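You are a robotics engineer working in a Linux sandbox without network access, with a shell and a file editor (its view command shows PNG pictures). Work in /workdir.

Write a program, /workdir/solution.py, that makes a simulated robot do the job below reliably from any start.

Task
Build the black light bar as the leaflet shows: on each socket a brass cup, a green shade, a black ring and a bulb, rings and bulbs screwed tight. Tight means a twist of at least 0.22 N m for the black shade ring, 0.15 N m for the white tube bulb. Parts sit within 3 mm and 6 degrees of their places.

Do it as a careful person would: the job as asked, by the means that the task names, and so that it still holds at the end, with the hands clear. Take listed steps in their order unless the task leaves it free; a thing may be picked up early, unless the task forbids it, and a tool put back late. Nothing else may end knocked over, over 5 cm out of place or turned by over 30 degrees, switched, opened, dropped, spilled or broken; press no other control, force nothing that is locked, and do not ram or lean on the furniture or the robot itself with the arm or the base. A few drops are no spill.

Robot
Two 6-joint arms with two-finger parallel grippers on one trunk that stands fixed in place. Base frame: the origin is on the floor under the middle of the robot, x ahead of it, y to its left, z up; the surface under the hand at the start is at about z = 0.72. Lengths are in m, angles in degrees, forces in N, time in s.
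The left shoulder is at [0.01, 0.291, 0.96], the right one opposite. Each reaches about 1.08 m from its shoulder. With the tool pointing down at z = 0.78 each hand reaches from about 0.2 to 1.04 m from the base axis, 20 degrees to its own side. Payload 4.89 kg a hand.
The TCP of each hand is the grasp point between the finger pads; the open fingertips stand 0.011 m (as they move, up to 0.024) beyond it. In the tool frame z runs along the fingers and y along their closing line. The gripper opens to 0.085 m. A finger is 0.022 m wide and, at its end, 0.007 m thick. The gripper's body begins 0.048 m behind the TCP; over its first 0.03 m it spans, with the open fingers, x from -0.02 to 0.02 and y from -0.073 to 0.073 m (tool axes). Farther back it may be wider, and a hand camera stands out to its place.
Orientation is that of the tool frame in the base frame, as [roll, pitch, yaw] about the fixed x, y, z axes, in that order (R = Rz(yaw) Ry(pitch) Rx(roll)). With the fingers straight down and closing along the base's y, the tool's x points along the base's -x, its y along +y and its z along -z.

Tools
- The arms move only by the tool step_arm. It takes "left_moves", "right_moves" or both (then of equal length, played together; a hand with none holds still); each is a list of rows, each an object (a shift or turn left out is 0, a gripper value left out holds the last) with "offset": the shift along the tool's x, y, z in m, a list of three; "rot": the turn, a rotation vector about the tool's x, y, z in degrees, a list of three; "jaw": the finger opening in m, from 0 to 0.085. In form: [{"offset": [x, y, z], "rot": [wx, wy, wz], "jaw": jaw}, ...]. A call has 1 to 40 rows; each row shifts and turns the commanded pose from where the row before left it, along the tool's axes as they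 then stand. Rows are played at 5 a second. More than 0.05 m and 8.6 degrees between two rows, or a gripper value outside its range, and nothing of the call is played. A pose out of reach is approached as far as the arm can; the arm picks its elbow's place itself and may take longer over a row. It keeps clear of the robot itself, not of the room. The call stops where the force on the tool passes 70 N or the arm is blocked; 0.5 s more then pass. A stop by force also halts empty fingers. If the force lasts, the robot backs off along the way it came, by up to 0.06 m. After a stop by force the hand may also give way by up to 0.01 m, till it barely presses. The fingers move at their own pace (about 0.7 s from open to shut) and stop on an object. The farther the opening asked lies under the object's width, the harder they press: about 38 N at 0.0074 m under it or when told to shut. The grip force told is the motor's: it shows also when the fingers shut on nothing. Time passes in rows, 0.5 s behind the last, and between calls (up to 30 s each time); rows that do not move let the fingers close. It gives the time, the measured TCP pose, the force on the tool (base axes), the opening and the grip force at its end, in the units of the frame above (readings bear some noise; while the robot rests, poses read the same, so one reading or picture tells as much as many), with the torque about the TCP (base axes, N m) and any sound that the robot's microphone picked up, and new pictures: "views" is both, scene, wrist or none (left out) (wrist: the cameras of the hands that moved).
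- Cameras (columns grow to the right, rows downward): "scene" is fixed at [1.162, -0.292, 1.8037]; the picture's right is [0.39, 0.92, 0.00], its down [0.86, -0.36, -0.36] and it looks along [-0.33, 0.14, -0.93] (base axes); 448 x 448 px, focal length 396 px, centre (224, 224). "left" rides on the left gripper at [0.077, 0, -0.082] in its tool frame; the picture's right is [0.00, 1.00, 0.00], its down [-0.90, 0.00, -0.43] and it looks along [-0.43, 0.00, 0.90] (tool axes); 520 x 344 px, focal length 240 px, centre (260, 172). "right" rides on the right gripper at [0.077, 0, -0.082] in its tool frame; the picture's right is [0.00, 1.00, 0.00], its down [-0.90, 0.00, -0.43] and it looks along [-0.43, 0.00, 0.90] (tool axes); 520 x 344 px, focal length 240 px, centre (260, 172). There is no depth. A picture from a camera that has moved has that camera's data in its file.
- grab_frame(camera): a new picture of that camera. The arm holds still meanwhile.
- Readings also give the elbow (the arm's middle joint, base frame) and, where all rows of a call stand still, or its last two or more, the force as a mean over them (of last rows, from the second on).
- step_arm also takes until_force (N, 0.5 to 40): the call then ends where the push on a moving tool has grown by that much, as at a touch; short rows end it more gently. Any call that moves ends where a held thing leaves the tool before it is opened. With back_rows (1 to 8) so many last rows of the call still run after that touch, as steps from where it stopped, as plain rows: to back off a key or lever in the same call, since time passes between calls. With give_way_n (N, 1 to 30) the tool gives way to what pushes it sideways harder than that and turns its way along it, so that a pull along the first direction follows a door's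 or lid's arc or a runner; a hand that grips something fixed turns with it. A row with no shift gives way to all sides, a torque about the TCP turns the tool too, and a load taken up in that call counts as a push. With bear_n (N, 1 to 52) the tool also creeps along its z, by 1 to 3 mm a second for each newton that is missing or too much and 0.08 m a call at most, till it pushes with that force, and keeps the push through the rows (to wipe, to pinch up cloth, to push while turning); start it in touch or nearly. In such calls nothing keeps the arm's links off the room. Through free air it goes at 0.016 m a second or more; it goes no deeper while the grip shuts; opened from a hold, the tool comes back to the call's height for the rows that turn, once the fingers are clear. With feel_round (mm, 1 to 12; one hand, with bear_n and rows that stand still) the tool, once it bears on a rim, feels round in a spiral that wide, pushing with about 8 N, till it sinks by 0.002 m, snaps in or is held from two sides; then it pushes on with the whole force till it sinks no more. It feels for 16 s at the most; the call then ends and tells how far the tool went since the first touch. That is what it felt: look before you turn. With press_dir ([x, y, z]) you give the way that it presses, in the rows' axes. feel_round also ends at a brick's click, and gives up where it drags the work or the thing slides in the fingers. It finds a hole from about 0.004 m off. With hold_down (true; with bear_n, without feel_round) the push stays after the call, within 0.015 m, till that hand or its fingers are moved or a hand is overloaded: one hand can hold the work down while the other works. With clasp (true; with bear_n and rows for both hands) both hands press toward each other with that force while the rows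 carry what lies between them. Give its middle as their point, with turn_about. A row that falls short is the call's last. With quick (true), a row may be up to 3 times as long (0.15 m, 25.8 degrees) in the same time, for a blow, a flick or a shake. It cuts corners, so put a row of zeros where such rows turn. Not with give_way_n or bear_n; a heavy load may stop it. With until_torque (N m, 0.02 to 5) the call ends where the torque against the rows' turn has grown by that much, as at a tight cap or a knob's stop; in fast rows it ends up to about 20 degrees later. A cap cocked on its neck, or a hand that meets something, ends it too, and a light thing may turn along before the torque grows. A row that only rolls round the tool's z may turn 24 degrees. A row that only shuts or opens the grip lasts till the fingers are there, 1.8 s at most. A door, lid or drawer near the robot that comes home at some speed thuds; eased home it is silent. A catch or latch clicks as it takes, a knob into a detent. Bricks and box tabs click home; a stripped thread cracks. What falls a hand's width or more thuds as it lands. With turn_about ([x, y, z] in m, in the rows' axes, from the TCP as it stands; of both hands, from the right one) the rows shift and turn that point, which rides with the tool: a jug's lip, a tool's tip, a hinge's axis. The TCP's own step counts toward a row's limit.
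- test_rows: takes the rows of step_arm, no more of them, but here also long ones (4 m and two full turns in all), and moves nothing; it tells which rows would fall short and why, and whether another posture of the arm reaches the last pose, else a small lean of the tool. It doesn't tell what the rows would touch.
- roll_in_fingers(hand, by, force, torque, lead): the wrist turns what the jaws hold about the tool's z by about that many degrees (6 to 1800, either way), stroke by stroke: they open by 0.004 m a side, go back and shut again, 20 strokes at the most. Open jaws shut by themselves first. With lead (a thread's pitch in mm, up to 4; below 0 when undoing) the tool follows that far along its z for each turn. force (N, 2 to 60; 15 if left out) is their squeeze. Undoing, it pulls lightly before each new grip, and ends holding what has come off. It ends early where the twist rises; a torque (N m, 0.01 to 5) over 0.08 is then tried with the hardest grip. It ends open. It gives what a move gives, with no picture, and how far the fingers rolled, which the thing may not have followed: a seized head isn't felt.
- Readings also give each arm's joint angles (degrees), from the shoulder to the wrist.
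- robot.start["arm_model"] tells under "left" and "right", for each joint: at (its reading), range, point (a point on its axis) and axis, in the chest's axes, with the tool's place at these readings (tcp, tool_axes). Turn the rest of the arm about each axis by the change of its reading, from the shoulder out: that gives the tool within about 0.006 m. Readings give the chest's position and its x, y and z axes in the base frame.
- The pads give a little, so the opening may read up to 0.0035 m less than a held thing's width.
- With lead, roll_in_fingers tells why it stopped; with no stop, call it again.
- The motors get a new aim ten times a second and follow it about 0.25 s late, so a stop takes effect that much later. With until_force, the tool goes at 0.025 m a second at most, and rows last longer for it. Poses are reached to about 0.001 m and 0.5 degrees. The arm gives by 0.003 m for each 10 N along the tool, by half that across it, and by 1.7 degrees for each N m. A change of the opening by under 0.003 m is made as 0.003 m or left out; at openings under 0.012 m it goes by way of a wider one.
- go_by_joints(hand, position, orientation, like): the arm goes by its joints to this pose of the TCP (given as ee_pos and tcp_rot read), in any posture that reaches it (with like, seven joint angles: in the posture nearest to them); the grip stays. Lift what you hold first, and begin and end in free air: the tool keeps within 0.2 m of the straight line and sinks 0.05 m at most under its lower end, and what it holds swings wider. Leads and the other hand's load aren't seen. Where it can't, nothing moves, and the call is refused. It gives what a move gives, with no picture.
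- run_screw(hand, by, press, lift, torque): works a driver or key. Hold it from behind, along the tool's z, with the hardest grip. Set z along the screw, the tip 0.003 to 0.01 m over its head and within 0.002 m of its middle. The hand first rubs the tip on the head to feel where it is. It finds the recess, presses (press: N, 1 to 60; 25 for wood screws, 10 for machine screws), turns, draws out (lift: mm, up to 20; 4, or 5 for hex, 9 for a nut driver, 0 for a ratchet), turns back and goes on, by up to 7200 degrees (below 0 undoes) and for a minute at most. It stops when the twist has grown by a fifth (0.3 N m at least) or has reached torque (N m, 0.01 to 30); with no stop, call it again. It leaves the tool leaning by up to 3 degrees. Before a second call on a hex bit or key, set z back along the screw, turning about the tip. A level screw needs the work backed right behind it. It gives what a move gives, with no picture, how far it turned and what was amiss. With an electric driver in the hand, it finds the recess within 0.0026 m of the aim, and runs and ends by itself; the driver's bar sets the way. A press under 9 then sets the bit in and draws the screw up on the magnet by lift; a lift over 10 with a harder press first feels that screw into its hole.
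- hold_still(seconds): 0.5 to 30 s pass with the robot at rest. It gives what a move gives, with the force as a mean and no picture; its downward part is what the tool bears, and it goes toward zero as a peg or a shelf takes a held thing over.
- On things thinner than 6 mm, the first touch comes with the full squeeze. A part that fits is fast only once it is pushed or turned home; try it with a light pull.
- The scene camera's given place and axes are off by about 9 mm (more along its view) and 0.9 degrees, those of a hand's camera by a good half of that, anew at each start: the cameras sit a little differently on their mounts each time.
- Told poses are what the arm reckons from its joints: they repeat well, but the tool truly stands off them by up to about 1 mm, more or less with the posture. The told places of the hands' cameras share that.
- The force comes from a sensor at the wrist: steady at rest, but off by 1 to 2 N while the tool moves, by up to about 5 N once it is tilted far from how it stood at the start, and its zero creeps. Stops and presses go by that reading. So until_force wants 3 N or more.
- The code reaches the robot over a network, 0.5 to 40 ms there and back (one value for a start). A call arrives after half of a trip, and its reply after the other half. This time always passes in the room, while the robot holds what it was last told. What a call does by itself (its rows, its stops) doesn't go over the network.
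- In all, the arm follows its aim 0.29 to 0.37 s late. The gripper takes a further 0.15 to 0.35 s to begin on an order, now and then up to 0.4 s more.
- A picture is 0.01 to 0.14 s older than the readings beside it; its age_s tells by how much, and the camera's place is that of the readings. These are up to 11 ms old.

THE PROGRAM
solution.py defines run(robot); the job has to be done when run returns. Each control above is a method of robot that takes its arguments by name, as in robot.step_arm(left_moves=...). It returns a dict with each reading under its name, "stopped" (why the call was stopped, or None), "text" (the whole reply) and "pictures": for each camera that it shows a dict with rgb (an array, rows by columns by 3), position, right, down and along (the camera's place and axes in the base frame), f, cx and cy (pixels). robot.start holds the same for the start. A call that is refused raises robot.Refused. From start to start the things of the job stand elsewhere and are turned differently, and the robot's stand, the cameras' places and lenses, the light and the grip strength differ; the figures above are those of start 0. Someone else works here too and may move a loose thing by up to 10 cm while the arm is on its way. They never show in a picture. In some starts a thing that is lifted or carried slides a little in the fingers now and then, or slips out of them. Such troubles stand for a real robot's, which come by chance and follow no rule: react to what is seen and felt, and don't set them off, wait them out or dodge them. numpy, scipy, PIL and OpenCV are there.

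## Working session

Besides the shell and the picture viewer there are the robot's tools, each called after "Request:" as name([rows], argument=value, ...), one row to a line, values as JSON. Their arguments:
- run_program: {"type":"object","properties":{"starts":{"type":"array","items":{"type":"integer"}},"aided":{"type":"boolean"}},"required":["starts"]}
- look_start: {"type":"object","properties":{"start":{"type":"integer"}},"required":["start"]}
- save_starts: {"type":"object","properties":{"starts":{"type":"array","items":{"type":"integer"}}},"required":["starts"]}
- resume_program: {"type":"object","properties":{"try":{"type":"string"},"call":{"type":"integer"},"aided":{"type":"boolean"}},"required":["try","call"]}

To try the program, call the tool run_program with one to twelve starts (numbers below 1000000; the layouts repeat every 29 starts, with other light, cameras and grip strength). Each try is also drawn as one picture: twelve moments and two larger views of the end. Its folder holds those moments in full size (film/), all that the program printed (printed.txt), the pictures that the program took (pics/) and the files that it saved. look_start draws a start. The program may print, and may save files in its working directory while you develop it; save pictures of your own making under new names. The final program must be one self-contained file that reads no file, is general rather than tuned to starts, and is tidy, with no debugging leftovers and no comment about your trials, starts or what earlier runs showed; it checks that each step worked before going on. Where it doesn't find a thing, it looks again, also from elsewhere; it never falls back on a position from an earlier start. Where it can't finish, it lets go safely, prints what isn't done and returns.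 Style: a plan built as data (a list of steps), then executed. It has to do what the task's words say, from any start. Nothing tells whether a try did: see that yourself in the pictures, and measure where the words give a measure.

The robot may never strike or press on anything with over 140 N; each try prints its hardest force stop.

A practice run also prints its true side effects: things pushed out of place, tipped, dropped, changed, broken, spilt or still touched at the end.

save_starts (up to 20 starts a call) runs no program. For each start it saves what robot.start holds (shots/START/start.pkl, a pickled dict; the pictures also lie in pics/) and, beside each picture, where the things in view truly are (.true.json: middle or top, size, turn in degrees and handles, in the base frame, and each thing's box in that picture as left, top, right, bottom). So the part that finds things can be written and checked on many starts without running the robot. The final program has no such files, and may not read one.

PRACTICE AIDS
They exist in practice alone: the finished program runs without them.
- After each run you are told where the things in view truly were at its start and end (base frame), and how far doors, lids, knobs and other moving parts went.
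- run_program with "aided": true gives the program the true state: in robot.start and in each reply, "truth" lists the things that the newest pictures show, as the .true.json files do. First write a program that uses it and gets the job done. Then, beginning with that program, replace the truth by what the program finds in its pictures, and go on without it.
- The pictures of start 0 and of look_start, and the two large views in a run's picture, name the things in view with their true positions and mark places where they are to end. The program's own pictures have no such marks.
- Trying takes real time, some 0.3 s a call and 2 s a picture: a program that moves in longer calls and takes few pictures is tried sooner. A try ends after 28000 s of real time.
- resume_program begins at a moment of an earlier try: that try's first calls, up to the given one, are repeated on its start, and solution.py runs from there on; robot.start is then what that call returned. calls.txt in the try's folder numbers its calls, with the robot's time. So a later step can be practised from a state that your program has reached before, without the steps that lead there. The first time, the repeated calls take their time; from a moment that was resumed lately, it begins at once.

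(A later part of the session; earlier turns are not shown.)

View /workdir/v/a.png

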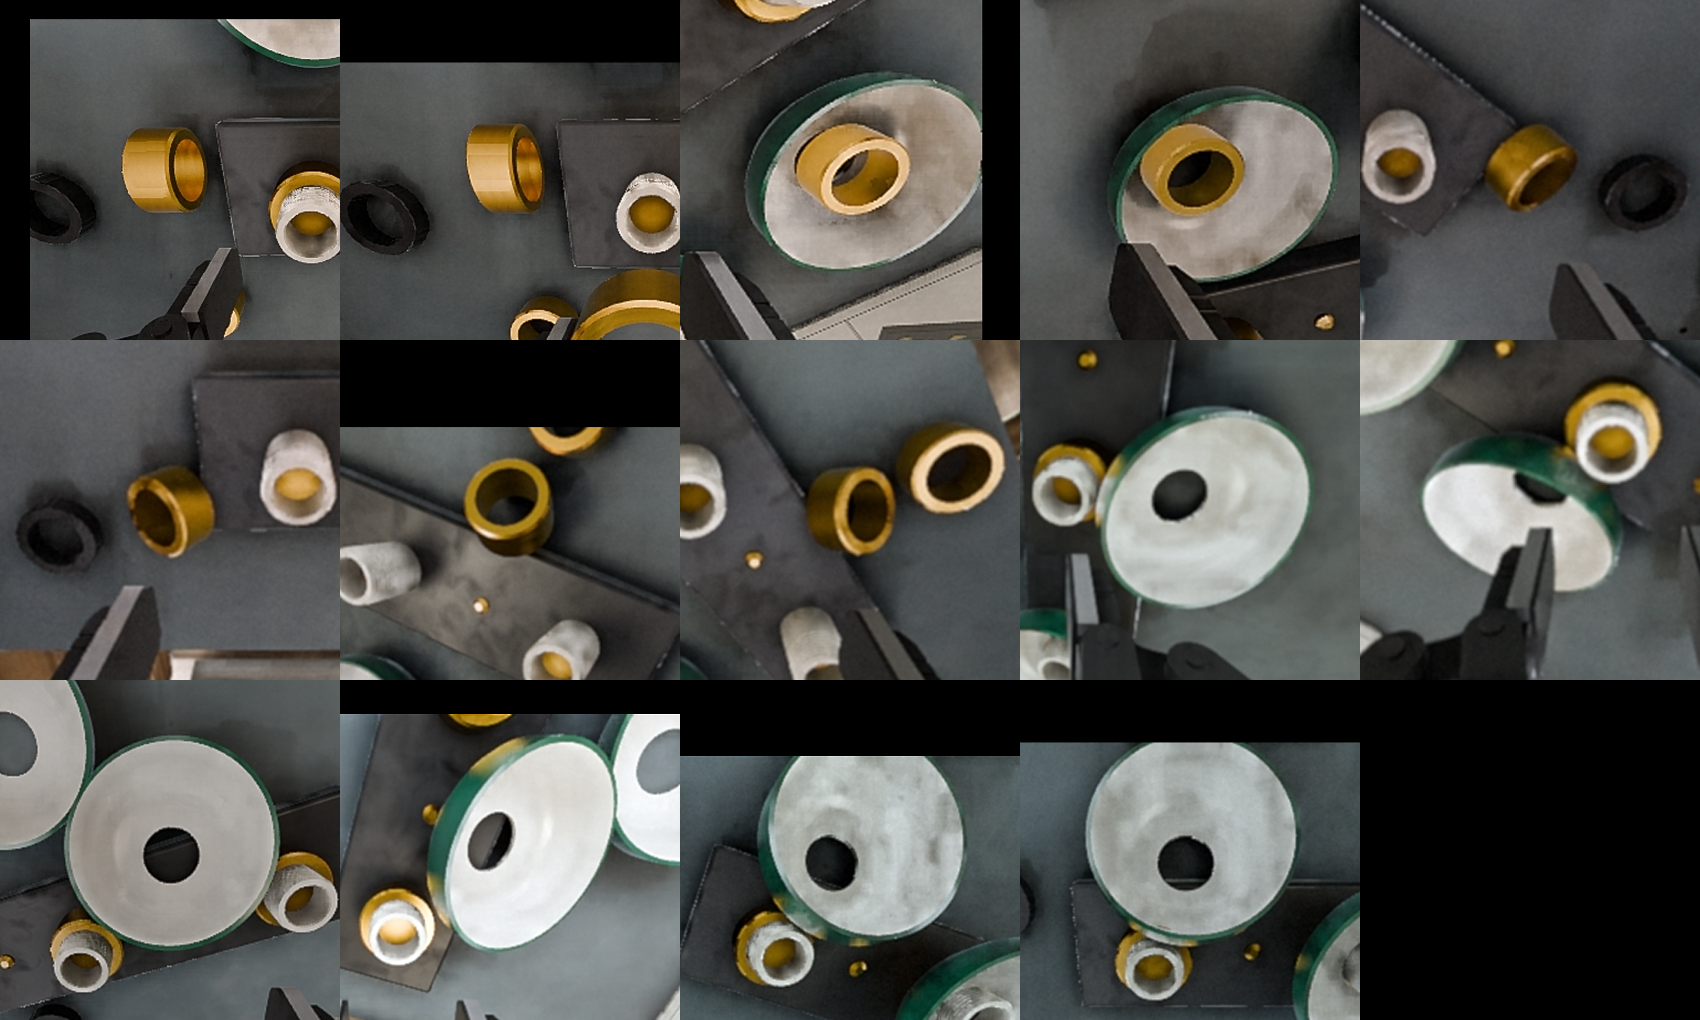

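```bash
cd /workdir && wc -l src/*.py
```

```text
   295 src/a_shapes.py
   248 src/b_arm.py
   349 src/c_plan.py
   328 src/d_vision.py
   183 src/e_hand.py
   354 src/f_survey.py
   291 src/g_job.py
  2048 total
```

```bash
cd /workdir && cat src/a_shapes.py src/b_arm.py
```

```text
"""Build the three-light bar: on every socket a cup, a shade, a ring and a bulb.

The hand cameras, calibrated on the sockets, show where everything is. Grasps and
paths are chosen against a model of the room, parts are seated by feel, and every
step is checked before the next.
Lengths are in metres, angles in degrees, poses are 4x4 matrices in the base frame.
"""

from copy import copy
from dataclasses import dataclass, field
from itertools import combinations, islice, permutations, product
from typing import NamedTuple

import cv2
import numpy as np
from scipy.spatial.transform import Rotation

X, Y, Z = np.eye(3)
TABLE = 0.72
SOCKETS = (-0.15, 0.0, 0.15)
SOCKET_TOP = 0.074
BLOCK_HOLES = (-0.085, 0.0, 0.085)


class Trouble(Exception):
    """A step did not go as planned."""


# --------------------------------------------------------------------------- poses

def unit(vectors):
    return vectors / np.maximum(np.linalg.norm(vectors, axis=-1, keepdims=True), 1e-12)


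def frame(axes=np.eye(3), origin=(0.0, 0.0, 0.0)):
    axes, origin = np.asarray(axes, float), np.asarray(origin, float)
    pose = np.zeros(np.broadcast_shapes(axes.shape[:-2], origin.shape[:-1]) + (4, 4))
    pose[..., :3, :3], pose[..., :3, 3], pose[..., 3, 3] = axes, origin, 1.0
    return pose


def shift(offset):
    return frame(origin=offset)


def turn(axis, degrees):
    return frame(Rotation.from_rotvec(np.multiply.outer(np.radians(degrees), axis)).as_matrix())


def place(pose, points):
    """Points given in the pose's frame, in the outer frame."""
    return np.asarray(points) @ pose[:3, :3].T + pose[:3, 3]


def local(pose, points):
    """Points given in the outer frame, in the pose's frame."""
    return (np.asarray(points) - pose[:3, 3]) @ pose[:3, :3]


def angle(a, b):
    return np.degrees(np.arccos(np.clip(unit(a) @ unit(b), -1.0, 1.0)))


def swing(a, b):
    """The shortest turn that takes direction a to direction b."""
    return turn(unit(np.cross(a, b)), angle(a, b))


def about(point, motion):
    return shift(point) @ motion @ shift(-np.asarray(point))


def gap(a, b):
    """Distance and angle between two poses."""
    turned = Rotation.from_matrix(a[:3, :3].T @ b[:3, :3]).magnitude()
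    return np.linalg.norm(a[:3, 3] - b[:3, 3]), np.degrees(turned)


# -------------------------------------------------------------------------- shapes

# How the inner side of an edge differs from its outer side, as weights on log(r, g, b).
BRIGHT = np.array([1.0, 1.0, 1.0]) / 3
DARK = -BRIGHT
WARM = np.array([0.6, 0.0, -0.6])
EITHER = np.zeros(3)


class Edges(NamedTuple):
    """Points on edges, with the edge's run, its outer side and its colour step."""
    points: np.ndarray
    runs: np.ndarray
    outs: np.ndarray
    cues: np.ndarray

    @staticmethod
    def join(pieces):
        return Edges(*(np.concatenate([np.broadcast_to(p[i], p[0].shape) for p in pieces]) for i in range(4)))

    def only(self, which):
        return Edges(*(column[which] for column in self))


def spokes(angles):
    return np.stack([np.cos(angles), np.sin(angles), np.zeros_like(angles)], -1)


def circle_edges(radius, height, side, cue):
    radial = spokes(np.linspace(0, 2 * np.pi, 48, endpoint=False))
    return radius * radial + height * Z, np.cross(Z, radial), side * radial, cue


class Lathe:
    """A solid of revolution about z; outer runs up its outside, inner back down its inside."""

    CELL = 0.0005

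    def __init__(self, outer, inner, cue, circles=(), at=(0, 0, 0)):
        self.outer, self.cue, self.at = np.array(outer, float), cue, np.array(at, float)
        self.circles = [circle_edges(*circle) for circle in circles]
        section = np.array(list(outer) + list(inner), float)
        self.corner = np.array([-0.02, section[:, 1].min() - 0.03])
        size = np.ceil((section.max(0) + 0.03 - self.corner) / self.CELL).astype(int)
        section[section[:, 0] == 0, 0] = self.corner[0]
        solid = np.zeros(size[::-1], np.uint8)
        cv2.fillPoly(solid, [np.rint((section - self.corner) / self.CELL).astype(np.int32)], 1)
        outside, inside = (cv2.distanceTransform(m, cv2.DIST_L2, cv2.DIST_MASK_PRECISE) for m in (1 - solid, solid))
        self.field = (outside - np.maximum(inside - 1, 0)).T * self.CELL

    def distance(self, points):
        points = points - self.at
        cell = (np.stack([np.hypot(points[..., 0], points[..., 1]), points[..., 2]], -1) - self.corner) / self.CELL
        inside = np.clip(cell, 0, np.array(self.field.shape) - 1)
        index = np.rint(inside).astype(int)
        near, beyond = self.field[index[..., 0], index[..., 1]], np.linalg.norm(cell - inside, axis=-1) * self.CELL
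        return np.where(beyond > 0, np.hypot(near + beyond * 0.8, beyond * 0.6), near)

    def edges(self, eye):
        eye = eye - self.at
        runs = np.diff(self.outer, axis=0)
        normals = np.vstack([(0, -1), unit(runs[:, ::-1] * (1, -1)), (0, 1)])
        pieces = list(self.circles)
        for (radius, height), below, above in zip(self.outer, normals, normals[1:]):
            if below[0] * above[1] > below[1] * above[0]:
                points, along, radial, _ = circle_edges(radius, height, 1, self.cue)
                faces = [n[0] * radial + n[1] * Z for n in (below, above)]
                front = [((eye - points) * face).sum(1) > 0 for face in faces]
                rim = front[0] != front[1]
                pieces.append((points[rim], along[rim], (faces[0] + faces[1])[rim], self.cue))
        bearing, away = np.arctan2(eye[1], eye[0]), max(np.hypot(eye[0], eye[1]), 1e-9)
        for start, run, (out, up) in zip(self.outer, runs, normals[1:]):
            cosine = (start[0] - up / out * (eye[2] - start[1])) / away
            if abs(cosine) < 1:
                count = int(np.hypot(*run) / 0.003) + 1
                rings = start + run * ((np.arange(count) + 0.5) / count)[:, None]
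                for radial in spokes(bearing + np.arccos(cosine) * np.array([1, -1])):
                    pieces.append((rings[:, :1] * radial + rings[:, 1:] * Z, run[0] * radial + run[1] * Z,
                                   out * radial + up * Z, self.cue))
        edges = Edges.join(pieces)
        return edges._replace(points=edges.points + self.at)


class Box:
    """A box; its edges are its outline as seen from the eye, and the circles on its top."""

    def __init__(self, half, pose, cue=None, holes=()):
        self.half, self.pose, self.cue, self.holes = np.array(half, float), pose, cue, holes

    def distance(self, points):
        over = np.abs(local(self.pose, points)) - self.half
        return np.linalg.norm(np.maximum(over, 0), axis=-1) + np.minimum(over.max(-1), 0)

    def edges(self, eye):
        eye, axes = local(self.pose, eye), np.eye(3)
        pieces = [(np.zeros((0, 3)), X, X, EITHER)]
        for run in range(3 if self.cue is not None else 0):
            a, b = axes[run - 1], axes[run - 2]
            along = np.arange(-self.half[run] + 0.006, self.half[run] - 0.005, 0.01)[:, None] * axes[run]
            for one, two in ((a, b), (a, -b), (-a, b), (-a, -b)):
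                corner = (one + two) * self.half
                if ((eye - corner) @ one > 0) != ((eye - corner) @ two > 0):
                    pieces.append((corner + along, axes[run], one + two, self.cue))
        for centre, radius in self.holes:
            points, along, radial, cue = circle_edges(radius, self.half[2], 1, DARK)
            pieces.append(((points + centre)[::3], along[::3], radial[::3], cue))
        points, runs, outs, cues = Edges.join(pieces)
        return Edges(place(self.pose, points), runs @ self.pose[:3, :3].T, outs @ self.pose[:3, :3].T, cues)


def socket_shape(offset):
    return Lathe([(0.019, 0.025), (0.0188, 0.072), (0.018, SOCKET_TOP)],
                 [(0.0138, SOCKET_TOP), (0.0138, 0.052), (0, 0.052), (0, 0.025)],
                 BRIGHT, [(0.0138, SOCKET_TOP, -1, BRIGHT)], at=(offset, 0, 0))


class Kind(NamedTuple):
    """A sort of thing: its solids, its middle's height, its reach from there, its search grid."""
    solids: list
    middle: float
    size: float
    grid: float
    turn_step: float


KINDS = {
    "cup": Kind([Lathe([(0.0265, 0.0008), (0.0266, 0.0243), (0.0253, 0.026)], [(0.0197, 0.026), (0.0197, 0)],
                       WARM, [(0.0197, 0.026, -1, EITHER), (0.0199, 0, -1, WARM)])], 0.013, 0.031, 0.0035, 15),
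    "shade": Kind([Lathe([(0.038, 0), (0.052, 0.008), (0.0607, 0.02), (0.0626, 0.03), (0.0625, 0.043)],
                         [(0.06, 0.044), (0.06, 0.031), (0.057, 0.021), (0.049, 0.01), (0.037, 0.003),
                          (0.02, 0.003), (0.02, 0)],
                         EITHER, [(0.0598, 0.044, 1, BRIGHT), (0.0201, 0.0025, -1, BRIGHT)])], 0.022, 0.067, 0.007, 15),
    "ring": Kind([Lathe([(0.0272, 0.0005), (0.0272, 0.0154)], [(0.0192, 0.016), (0.0192, 0)],
                        DARK, [(0.0271, 0.0154, 1, EITHER), (0.0192, 0.0158, -1, EITHER), (0.0193, 0.0002, -1, DARK)])],
                 0.008, 0.029, 0.0035, 15),
    "bulb": Kind([Lathe([(0.009, 0.0012), (0.0126, 0.005), (0.0128, 0.024), (0.0138, 0.028), (0.0225, 0.046),
                         (0.0225, 0.087), (0.0154, 0.098), (0.0086, 0.1025)], [(0, 0.103), (0, 0)],
                        BRIGHT)], 0.0515, 0.054, 0.007, 18),
    "bar": Kind([Box((0.21, 0.05, 0.0125), shift((0, 0, 0.0125)))] + [socket_shape(s) for s in SOCKETS],
                0.037, 0.22, 0.008, 4),
    "socket": Kind([socket_shape(0)], 0.05, 0.032, 0.0035, 360),
    "block": Kind([Box((0.125, 0.03, 0.012), shift((0, 0, 0.012)), WARM, [((h, 0, 0), 0.014) for h in BLOCK_HOLES])],
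                  0.012, 0.13, 0.01, 6),
    "leaflet": Kind([Box((0.21, 0.151, 0.002), shift((0, -0.022, 0.133)) @ turn(X, 60.6), BRIGHT),
                     Box((0.21, 0.096, 0.002), shift((0, 0, 0.002))),
                     Box((0.14, 0.04, 0.08), shift((0, 0.05, 0.08)))], 0.133, 0.27, 0.016, 6),
}


@dataclass(eq=False)
class Thing:
    """A thing in the room. Its pose is at the middle of its foot, with z along its axis."""
    kind: str
    pose: np.ndarray
    proven: bool = False                        # whether a hand's camera has shown it well
    socket: int = None                          # the socket that it is on
    seated: bool = False                        # whether it sits there as it should
    refused: set = field(default_factory=set)   # the sockets whose thread doesn't take it
    rolled: float = 0.0                         # how far it has been screwed
    tight: bool = False

    @property
    def axis(self):
        return self.pose[:3, 2]

    @property
    def middle(self):
        return place(self.pose, KINDS[self.kind].middle * Z)

    @property
    def dim(self):
        """Whether it is a black ring on the table, whose edges are too faint to know it by."""
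        return self.kind == "ring" and self.middle[2] < TABLE + 0.03

    def distance(self, points):
        points = local(self.pose, points)
        return np.min([solid.distance(points) for solid in KINDS[self.kind].solids], axis=0)

    def edges(self, eye):
        """The edges that show from the eye, their outs square to the line of sight."""
        points, runs, outs, cues = Edges.join([s.edges(local(self.pose, eye)) for s in KINDS[self.kind].solids])
        points, runs, outs = place(self.pose, points), runs @ self.pose[:3, :3].T, outs @ self.pose[:3, :3].T
        across = unit(np.cross(runs, points - eye))
        if self.kind == "bulb" and self.pose[2, 3] > TABLE + 0.035:     # it may stand before a shade that is whiter
            cues = 0 * cues
        return Edges(points, runs, across * np.sign((across * outs).sum(1))[:, None], cues)

    def balls(self):
        """Centres and radii of balls that cover a part."""
        if self.kind == "bulb":
            heights, radii = np.array([(0.012, 0.015), (0.032, 0.018), (0.05, 0.023), (0.066, 0.023), (0.081, 0.024)]).T
            return place(self.pose, heights[:, None] * Z), radii
        bands = {"cup": [(0.021, 0.006, 0.008), (0.021, 0.02, 0.008)], "ring": [(0.021, 0.008, 0.009)],
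                 "shade": [(0.032, 0.009, 0.011), (0.048, 0.019, 0.012), (0.054, 0.036, 0.011)]}[self.kind]
        radial = spokes(np.linspace(0, 2 * np.pi, 14, endpoint=False))
        centres = np.concatenate([r * radial + h * Z for r, h, _ in bands])
        return place(self.pose, centres), np.repeat([b[2] for b in bands], len(radial))


def lying(kind):
    """The pose of a part that lies on its side on the table, with its middle over the origin."""
    height, tilt = {"bulb": (0.022, 93), "cup": (0.027, 90), "ring": (0.027, 90)}[kind]
    return shift((0, 0, TABLE + height)) @ turn(Y, tilt) @ shift(-KINDS[kind].middle * Z)


STANDING = shift(TABLE * Z)


def yawed(kind, rest, span=360):
    return turn(Z, np.arange(0.0, span, KINDS[kind].turn_step)) @ rest


def usual_rests(kind):
    """The poses in which a thing is laid out on the table."""
    if kind in ("block", "leaflet"):
        return yawed(kind, STANDING, 180 if kind == "block" else 360)
    return yawed(kind, lying(kind)) if kind == "bulb" else STANDING[None]


# ----------------------------------------------------------------------- arm model

def finger_tip(jaw):
    """How far the fingertips stand beyond the TCP at this opening."""
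    return np.sqrt(0.0571 ** 2 - (jaw / 2 - 0.005) ** 2) - 0.0325


def hand_balls(jaw):
    """Balls that cover the hand, in the tool frame: x, y, z, radius and the room that each needs."""
    face, tip = jaw / 2, finger_tip(jaw)
    finger = [(x, face + 0.0037, tip - back, 0.0037, 0.0012) for x in (-0.008, 0, 0.008) for back in (0.003, 0.011)]
    finger += [(x, face + 0.007, tip - 0.019, 0.0075, 0.0015) for x in (-0.005, 0.005)]
    finger += [(0, face + 0.011, tip - 0.033, 0.013, 0.002), (0, face + 0.015, tip - 0.05, 0.018, 0.0012),
               (0, 0.036 + 0.2 * jaw, -0.064, 0.021, 0.005), (0, 0.02, -0.069, 0.021, 0.002),
               (0, 0.038, -0.088, 0.026, 0.006)]
    body = [(0, 0, z, 0.042, 0.008) for z in (-0.105, -0.135, -0.17, -0.205)]
    lug = [(-0.04, 0, -0.098, 0.026, 0.004), (-0.035, 0, -0.125, 0.026, 0.004)]
    camera = [(0.077, 0, -0.092, 0.028, 0.006), (0.05, 0, -0.11, 0.018, 0.006)]
    return np.array(finger + [(x, -y, z, r, m) for x, y, z, r, m in finger] + body + lug + camera)


class Arm:
    """Kinematics of one arm, elbow up. The left arm is the mirror image of the right one."""

    UPPER, FORE, INSET, LINK, REACH = 0.425, 0.392, 0.134, 0.1, 0.242
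    LOW = np.array([-60, -80, 8, -40, 22, -171])
    HIGH = np.array([100, 100, 156, 235, 158, 171])
    PARKED = np.array([-30.0, -28.0, 120.0, 92.0, 90.0, -30.0])
    LONG_LINKS = 15     # so many of its balls cover the upper arm and the forearm

    def __init__(self, side, base):
        self.side, self.base = side, np.array(base, float)
        self.mirror = np.array([1.0, -1.0 if side == "left" else 1.0, 1.0])

    def joints(self, poses):
        """Joint angles for tool poses; a pose that is out of reach gives angles out of range."""
        axes = poses[..., :3, :3] * np.outer(self.mirror, self.mirror)
        x, z = axes[..., 0], axes[..., 2]
        wrist = (poses[..., :3, 3] - self.base) * self.mirror - self.REACH * z
        inset = np.minimum(self.INSET / np.hypot(wrist[..., 0], wrist[..., 1]), 1)
        q1 = np.arctan2(wrist[..., 1], wrist[..., 0]) - np.arcsin(inset)
        ahead = spokes(q1)
        inward = np.cross(Z, ahead)
        link = unit(np.cross(z, inward))
        end = wrist - self.LINK * link
        out, up = (end * ahead).sum(-1), end[..., 2]
        bend = (out ** 2 + up ** 2 - self.UPPER ** 2 - self.FORE ** 2) / (2 * self.UPPER * self.FORE)
        q3 = np.where(inset < 1, np.arccos(np.clip(bend, -1, 1)), np.pi)
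        q2 = np.arctan2(out, up) - np.arctan2(self.FORE * np.sin(q3), self.UPPER + self.FORE * np.cos(q3))
        q4 = q2 + q3 + np.arctan2(link[..., 2], (link * ahead).sum(-1))
        q5 = np.arccos(np.clip((z * inward).sum(-1), -1, 1))
        q6 = np.arctan2((np.cross(x, link) * z).sum(-1), -(link * x).sum(-1))
        return np.degrees(np.stack([q1, q2, q3, q4, q5, q6], -1))

    def skeleton(self, joints):
        """Tool poses, and the elbow, the forearm's end, the arm's inward side and the wrist link."""
        q1, q2, q3, q4, q5, q6 = (np.radians(joints[..., i, None]) for i in range(6))
        ahead = spokes(q1[..., 0])
        inward = np.cross(Z, ahead)
        elbow = self.UPPER * (np.sin(q2) * ahead + np.cos(q2) * Z)
        end = elbow + self.FORE * (np.sin(q2 + q3) * ahead + np.cos(q2 + q3) * Z)
        link = np.cos(q4 - q2 - q3) * ahead + np.sin(q4 - q2 - q3) * Z
        z = np.cos(q5) * inward + np.sin(q5) * np.cross(inward, link)
        x = -np.cos(q6) * link - np.sin(q6) * np.cross(z, link)
        tcp = end + self.INSET * inward + self.LINK * link + self.REACH * z
        m = self.mirror
        axes = np.stack([x, np.cross(z, x), z], -1) * np.outer(m, m)
        return frame(axes, self.base + tcp * m), self.base + elbow * m, self.base + end * m, inward * m, link * m

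    def tool(self, joints):
        return self.skeleton(joints)[0]

    def in_range(self, joints):
        return ((joints >= self.LOW) & (joints <= self.HIGH)).all(-1)

    def balls(self, joints, hand):
        """Centres of balls that cover arm and hand, their radii with the room they need, and the hand's room to its arm."""
        tool, elbow, end, inward, link = self.skeleton(joints)
        wrist = end + self.INSET * inward
        upper = [(0.4, 0.054, 0), (0.55, 0.054, 0), (0.7, 0.054, 0), (0.85, 0.054, 0.016), (0.97, 0.059, 0.023)]
        fore = [(0.14, 0.044, 0.018), (0.26, 0.044, 0.008)] + [(t, 0.044, 0) for t in (0.38, 0.5, 0.62, 0.74, 0.86)]
        arm = [(self.base + (elbow - self.base) * t + 0.138 * inward, *size) for t, *size in upper]
        arm += [(elbow + inward * v, 0.059, 0.011) for v in (0.02, 0.085)]
        arm += [(elbow + (end - elbow) * t + 0.007 * inward, *size) for t, *size in fore]
        arm += [(end + inward * v, 0.048, bulge) for v, bulge in ((-0.013, 0.006), (0.025, 0.017), (0.09, 0.008))]
        arm += [(wrist + link * d, 0.047, 0.008) for d in (-0.015, 0.045, 0.1)]
        arm += [(wrist + link * self.LINK - 0.02 * tool[..., :3, 2], 0.046, 0.006)]
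        carried = np.einsum("...ij,nj->...ni", tool[..., :3, :3], hand[:, :3]) + tool[..., None, :3, 3]
        links = np.stack([ball[0] for ball in arm], -2)
        radii, bulges = np.array([ball[1:] for ball in arm]).T      # the housings touch farther out than the tubes
        large = hand[:, 3] > 0.01
        apart = np.linalg.norm(carried[..., large, None, :] - links[..., None, :self.LONG_LINKS, :], axis=-1)
        own = (apart - hand[large, 3, None] - radii[:self.LONG_LINKS]).min((-1, -2)) - 0.02
        return np.concatenate([links, carried], -2), np.r_[radii + bulges + 0.004, hand[:, 3] + hand[:, 4]], own


class Room:
    """What is known of the room: the things on the table, the places to keep out of, and spots of bare table."""

    SQUEEZE = 0.003     # so much of the room that a ball needs may be given up, at a cost

    def __init__(self, arms):
        self.arms = arms
        self.things, self.bounds, self.spots = [], [], np.zeros((0, 3))
        self.doubt = 0.02       # how far off their places may be, as long as the cameras aren't calibrated
        self.hitches = []       # tool poses on the way to which a hand met something unforeseen
        self.stand = [Box((0.15, 0.7, 0.4), shift((0.06, 0, 0.41))), Box((0.07, 0.04, 0.6), shift((0.03, 0, 1.4)))]
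        self.idle = {a.side: [b.balls(b.PARKED, hand_balls(0.085))[:2] for b in arms if b is not a][0] for a in arms}

    def all(self, kind):
        return [thing for thing in self.things if thing.kind == kind]

    def without(self, thing):
        return [other for other in self.things if other is not thing]

    def loose(self, kind):
        return [thing for thing in self.all(kind) if not thing.seated]

    def seated(self, kind):
        return [thing for thing in self.all(kind) if thing.seated]

    def on_table(self):
        return [thing for thing in self.things if thing.kind in PARTS and thing.socket is None]

    def open_to(self, part):
        """The sockets that still need such a part and have not refused this one."""
        taken = {other.socket for other in self.all(part.kind) if other is not part}
        free = [socket for socket in range(len(SOCKETS)) if socket not in taken]
        return [socket for socket in free if socket not in part.refused] or free

    def note_refusal(self, part):
        """The thread of its socket doesn't take this part; if that leaves it no socket, the earlier verdicts are doubted."""
        part.refused.add(part.socket)
        if part.refused.issuperset(self.open_to(part)):
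            part.refused = {part.socket}

    @property
    def bar(self):
        return self.all("bar")[0]

    def seat(self, socket, height):
        """The upright pose on a socket's axis, this high over the table."""
        return self.bar.pose @ shift((SOCKETS[socket], 0, height))

    def move_bar(self, pose):
        """Put the bar somewhere else, with all that is on it."""
        motion = pose @ np.linalg.inv(self.bar.pose)
        for thing in self.things:
            if thing.kind == "bar" or thing.socket is not None:
                thing.pose = motion @ thing.pose

    def space(self, centres, radii, without=()):
        """The room left around balls, as far as 0.03 m."""
        room = np.minimum(centres[..., 2] - TABLE - radii, 0.03)
        radii = np.broadcast_to(radii, room.shape)
        for box in self.bounds:
            room = np.minimum(room, box.distance(centres) - radii)
        for thing in self.things:
            if thing not in without:
                near = np.abs(centres - thing.middle).max(-1) < KINDS[thing.kind].size + radii + 0.03
                if near.any():
                    room[near] = np.minimum(room[near], thing.distance(centres[near]) - radii[near])
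        return room

    def clearance(self, arm, joints, hand, without=()):
        """The least room around an arm in each of these postures; below zero where it would touch."""
        centres, radii, own = arm.balls(joints, hand)
        room = self.space(centres, radii + self.doubt, without).min(-1)
        bulky = radii > 0.03
        centres, radii = centres[..., bulky, :], radii[bulky]
        for box in self.stand:
            room = np.minimum(room, (box.distance(centres) - radii).min(-1))
        others, other_radii = self.idle[arm.side]
        others, other_radii = others[other_radii > 0.03], other_radii[other_radii > 0.03]
        squares = (centres ** 2).sum(-1)[..., None] + (others ** 2).sum(-1) - 2 * centres @ others.T
        apart = np.sqrt(np.maximum(squares, 0)) - radii[:, None] - other_radii
        return np.minimum(np.minimum(room, own), apart.min((-1, -2)) - 0.01)

    def strain(self, arm, tracks, hand, without=()):
        """How awkward it is to pass through each row of tool poses; infinite where it can't be done."""
        joints = arm.joints(tracks)
        cost = np.full(len(tracks), np.inf)
        room, able = np.ones(tracks.shape[:2]), arm.in_range(joints).all(-1)
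        for stage in range(tracks.shape[1]):
            if able.any():
                room[able, stage] = self.clearance(arm, joints[able, stage], hand, without)
                able &= room[:, stage] > -self.SQUEEZE
        q = joints[able]
        posture = (np.maximum(35 - q[..., 2], 0) / 25 + np.maximum(q[..., 2] - 140, 0) / 25
                   + np.maximum(np.abs(q[..., 4] - 90) - 35, 0) / 25 + (np.abs(q[..., 5]) / 170) ** 2 * 0.4)
        hemmed_in = np.maximum(1 - room[able, -1] / 0.014, 0)       # at the last pose, from which the arm travels on
        squeezed = np.maximum(-room[able].min(-1) / self.SQUEEZE, 0)
        cost[able] = posture.max(-1) + self.tightness(arm, q, hand, without) + 2 * hemmed_in + 3 * squeezed
        for hitch in self.hitches:
            cost += 3 * (np.abs(tracks - hitch) * (1, 1, 1, 12) < 0.35).all((-1, -2)).any(-1)
        return cost

    def tightness(self, arm, joints, hand, without):
        """A cost that grows as anything but the table comes near the arm or the hand."""
        if not len(joints):
            return 0.0
        centres, radii, own = arm.balls(joints[:, 0], hand)
        room = self.space(centres, radii, without)
        by_table = (radii < 0.02) & (np.abs(room - (centres[..., 2] - TABLE - radii)) < 1e-9)
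        wanted = np.where(radii > 0.03, 0.03, 0.008)
        return 2 * (np.maximum(1 - np.where(by_table, 1, room) / wanted, 0) ** 2).max(-1)

    def passable(self, arm, start, end, hand, without):
        """Whether the straight way in joint space keeps clear, with room to spare away from its ends."""
        way = np.linspace(start, end, int(np.abs(end - start).max() / 1.5) + 3)
        room = self.clearance(arm, way, hand, without)
        travel = np.linalg.norm(np.diff(arm.tool(way)[:, :3, 3], axis=0), axis=1)
        gone = np.r_[0, np.cumsum(travel)]
        need = np.minimum(np.minimum(room[0] + 0.1 * gone, room[-1] + 0.1 * (gone[-1] - gone)) - 0.002, 0.012)
        return bool((room >= need).all())

    def route(self, arm, start, end, hand, without=()):
        """Joint postures that lead from start to end, by the lowest free way that is found."""
        def stops(joints):
            tool = arm.tool(joints)
            home = unit((arm.base - tool[:3, 3]) * (1, 1, 0))
            moves = [(up, back) for up in (0.025, 0.05, 0.08, 0.12, 0.18, 0.26) for back in (0, 0.04, 0.1, 0.2)]
            vias = arm.joints(shift([up * Z + back * home for up, back in moves]) @ tool)
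            costs = np.array([up + 0.7 * back for up, back in moves])[arm.in_range(vias)]
            vias = vias[arm.in_range(vias)]
            roomy = self.clearance(arm, vias, hand, without) > 0.011 if len(vias) else []
            return [(0.0, joints)] + list(zip(costs[roomy], vias[roomy]))

        known = {}

        def free(a, b):
            key = (a.tobytes(), b.tobytes())
            if key not in known:
                known[key] = a is b or self.passable(arm, a, b, hand, without)
            return known[key]

        if free(start, end):
            return [start, end]
        pairs = sorted(((c + d, a, b) for c, a in stops(start) for d, b in stops(end)), key=lambda pair: pair[0])
        upright = [np.array([q1, -5, 85, 80, 90, (start[5] + end[5]) / 2]) for q1 in ((start[0] + end[0]) / 2, 10)]
        for middle in [[]] + [[via] for via in upright]:
            for _, a, b in pairs:
                way = [start, a, *middle, b, end]
                if free(start, a) and free(b, end) and all(free(p, q) for p, q in zip(way, way[1:])):
                    return way
        raise Trouble(f"no free way for the {arm.side} arm")
```

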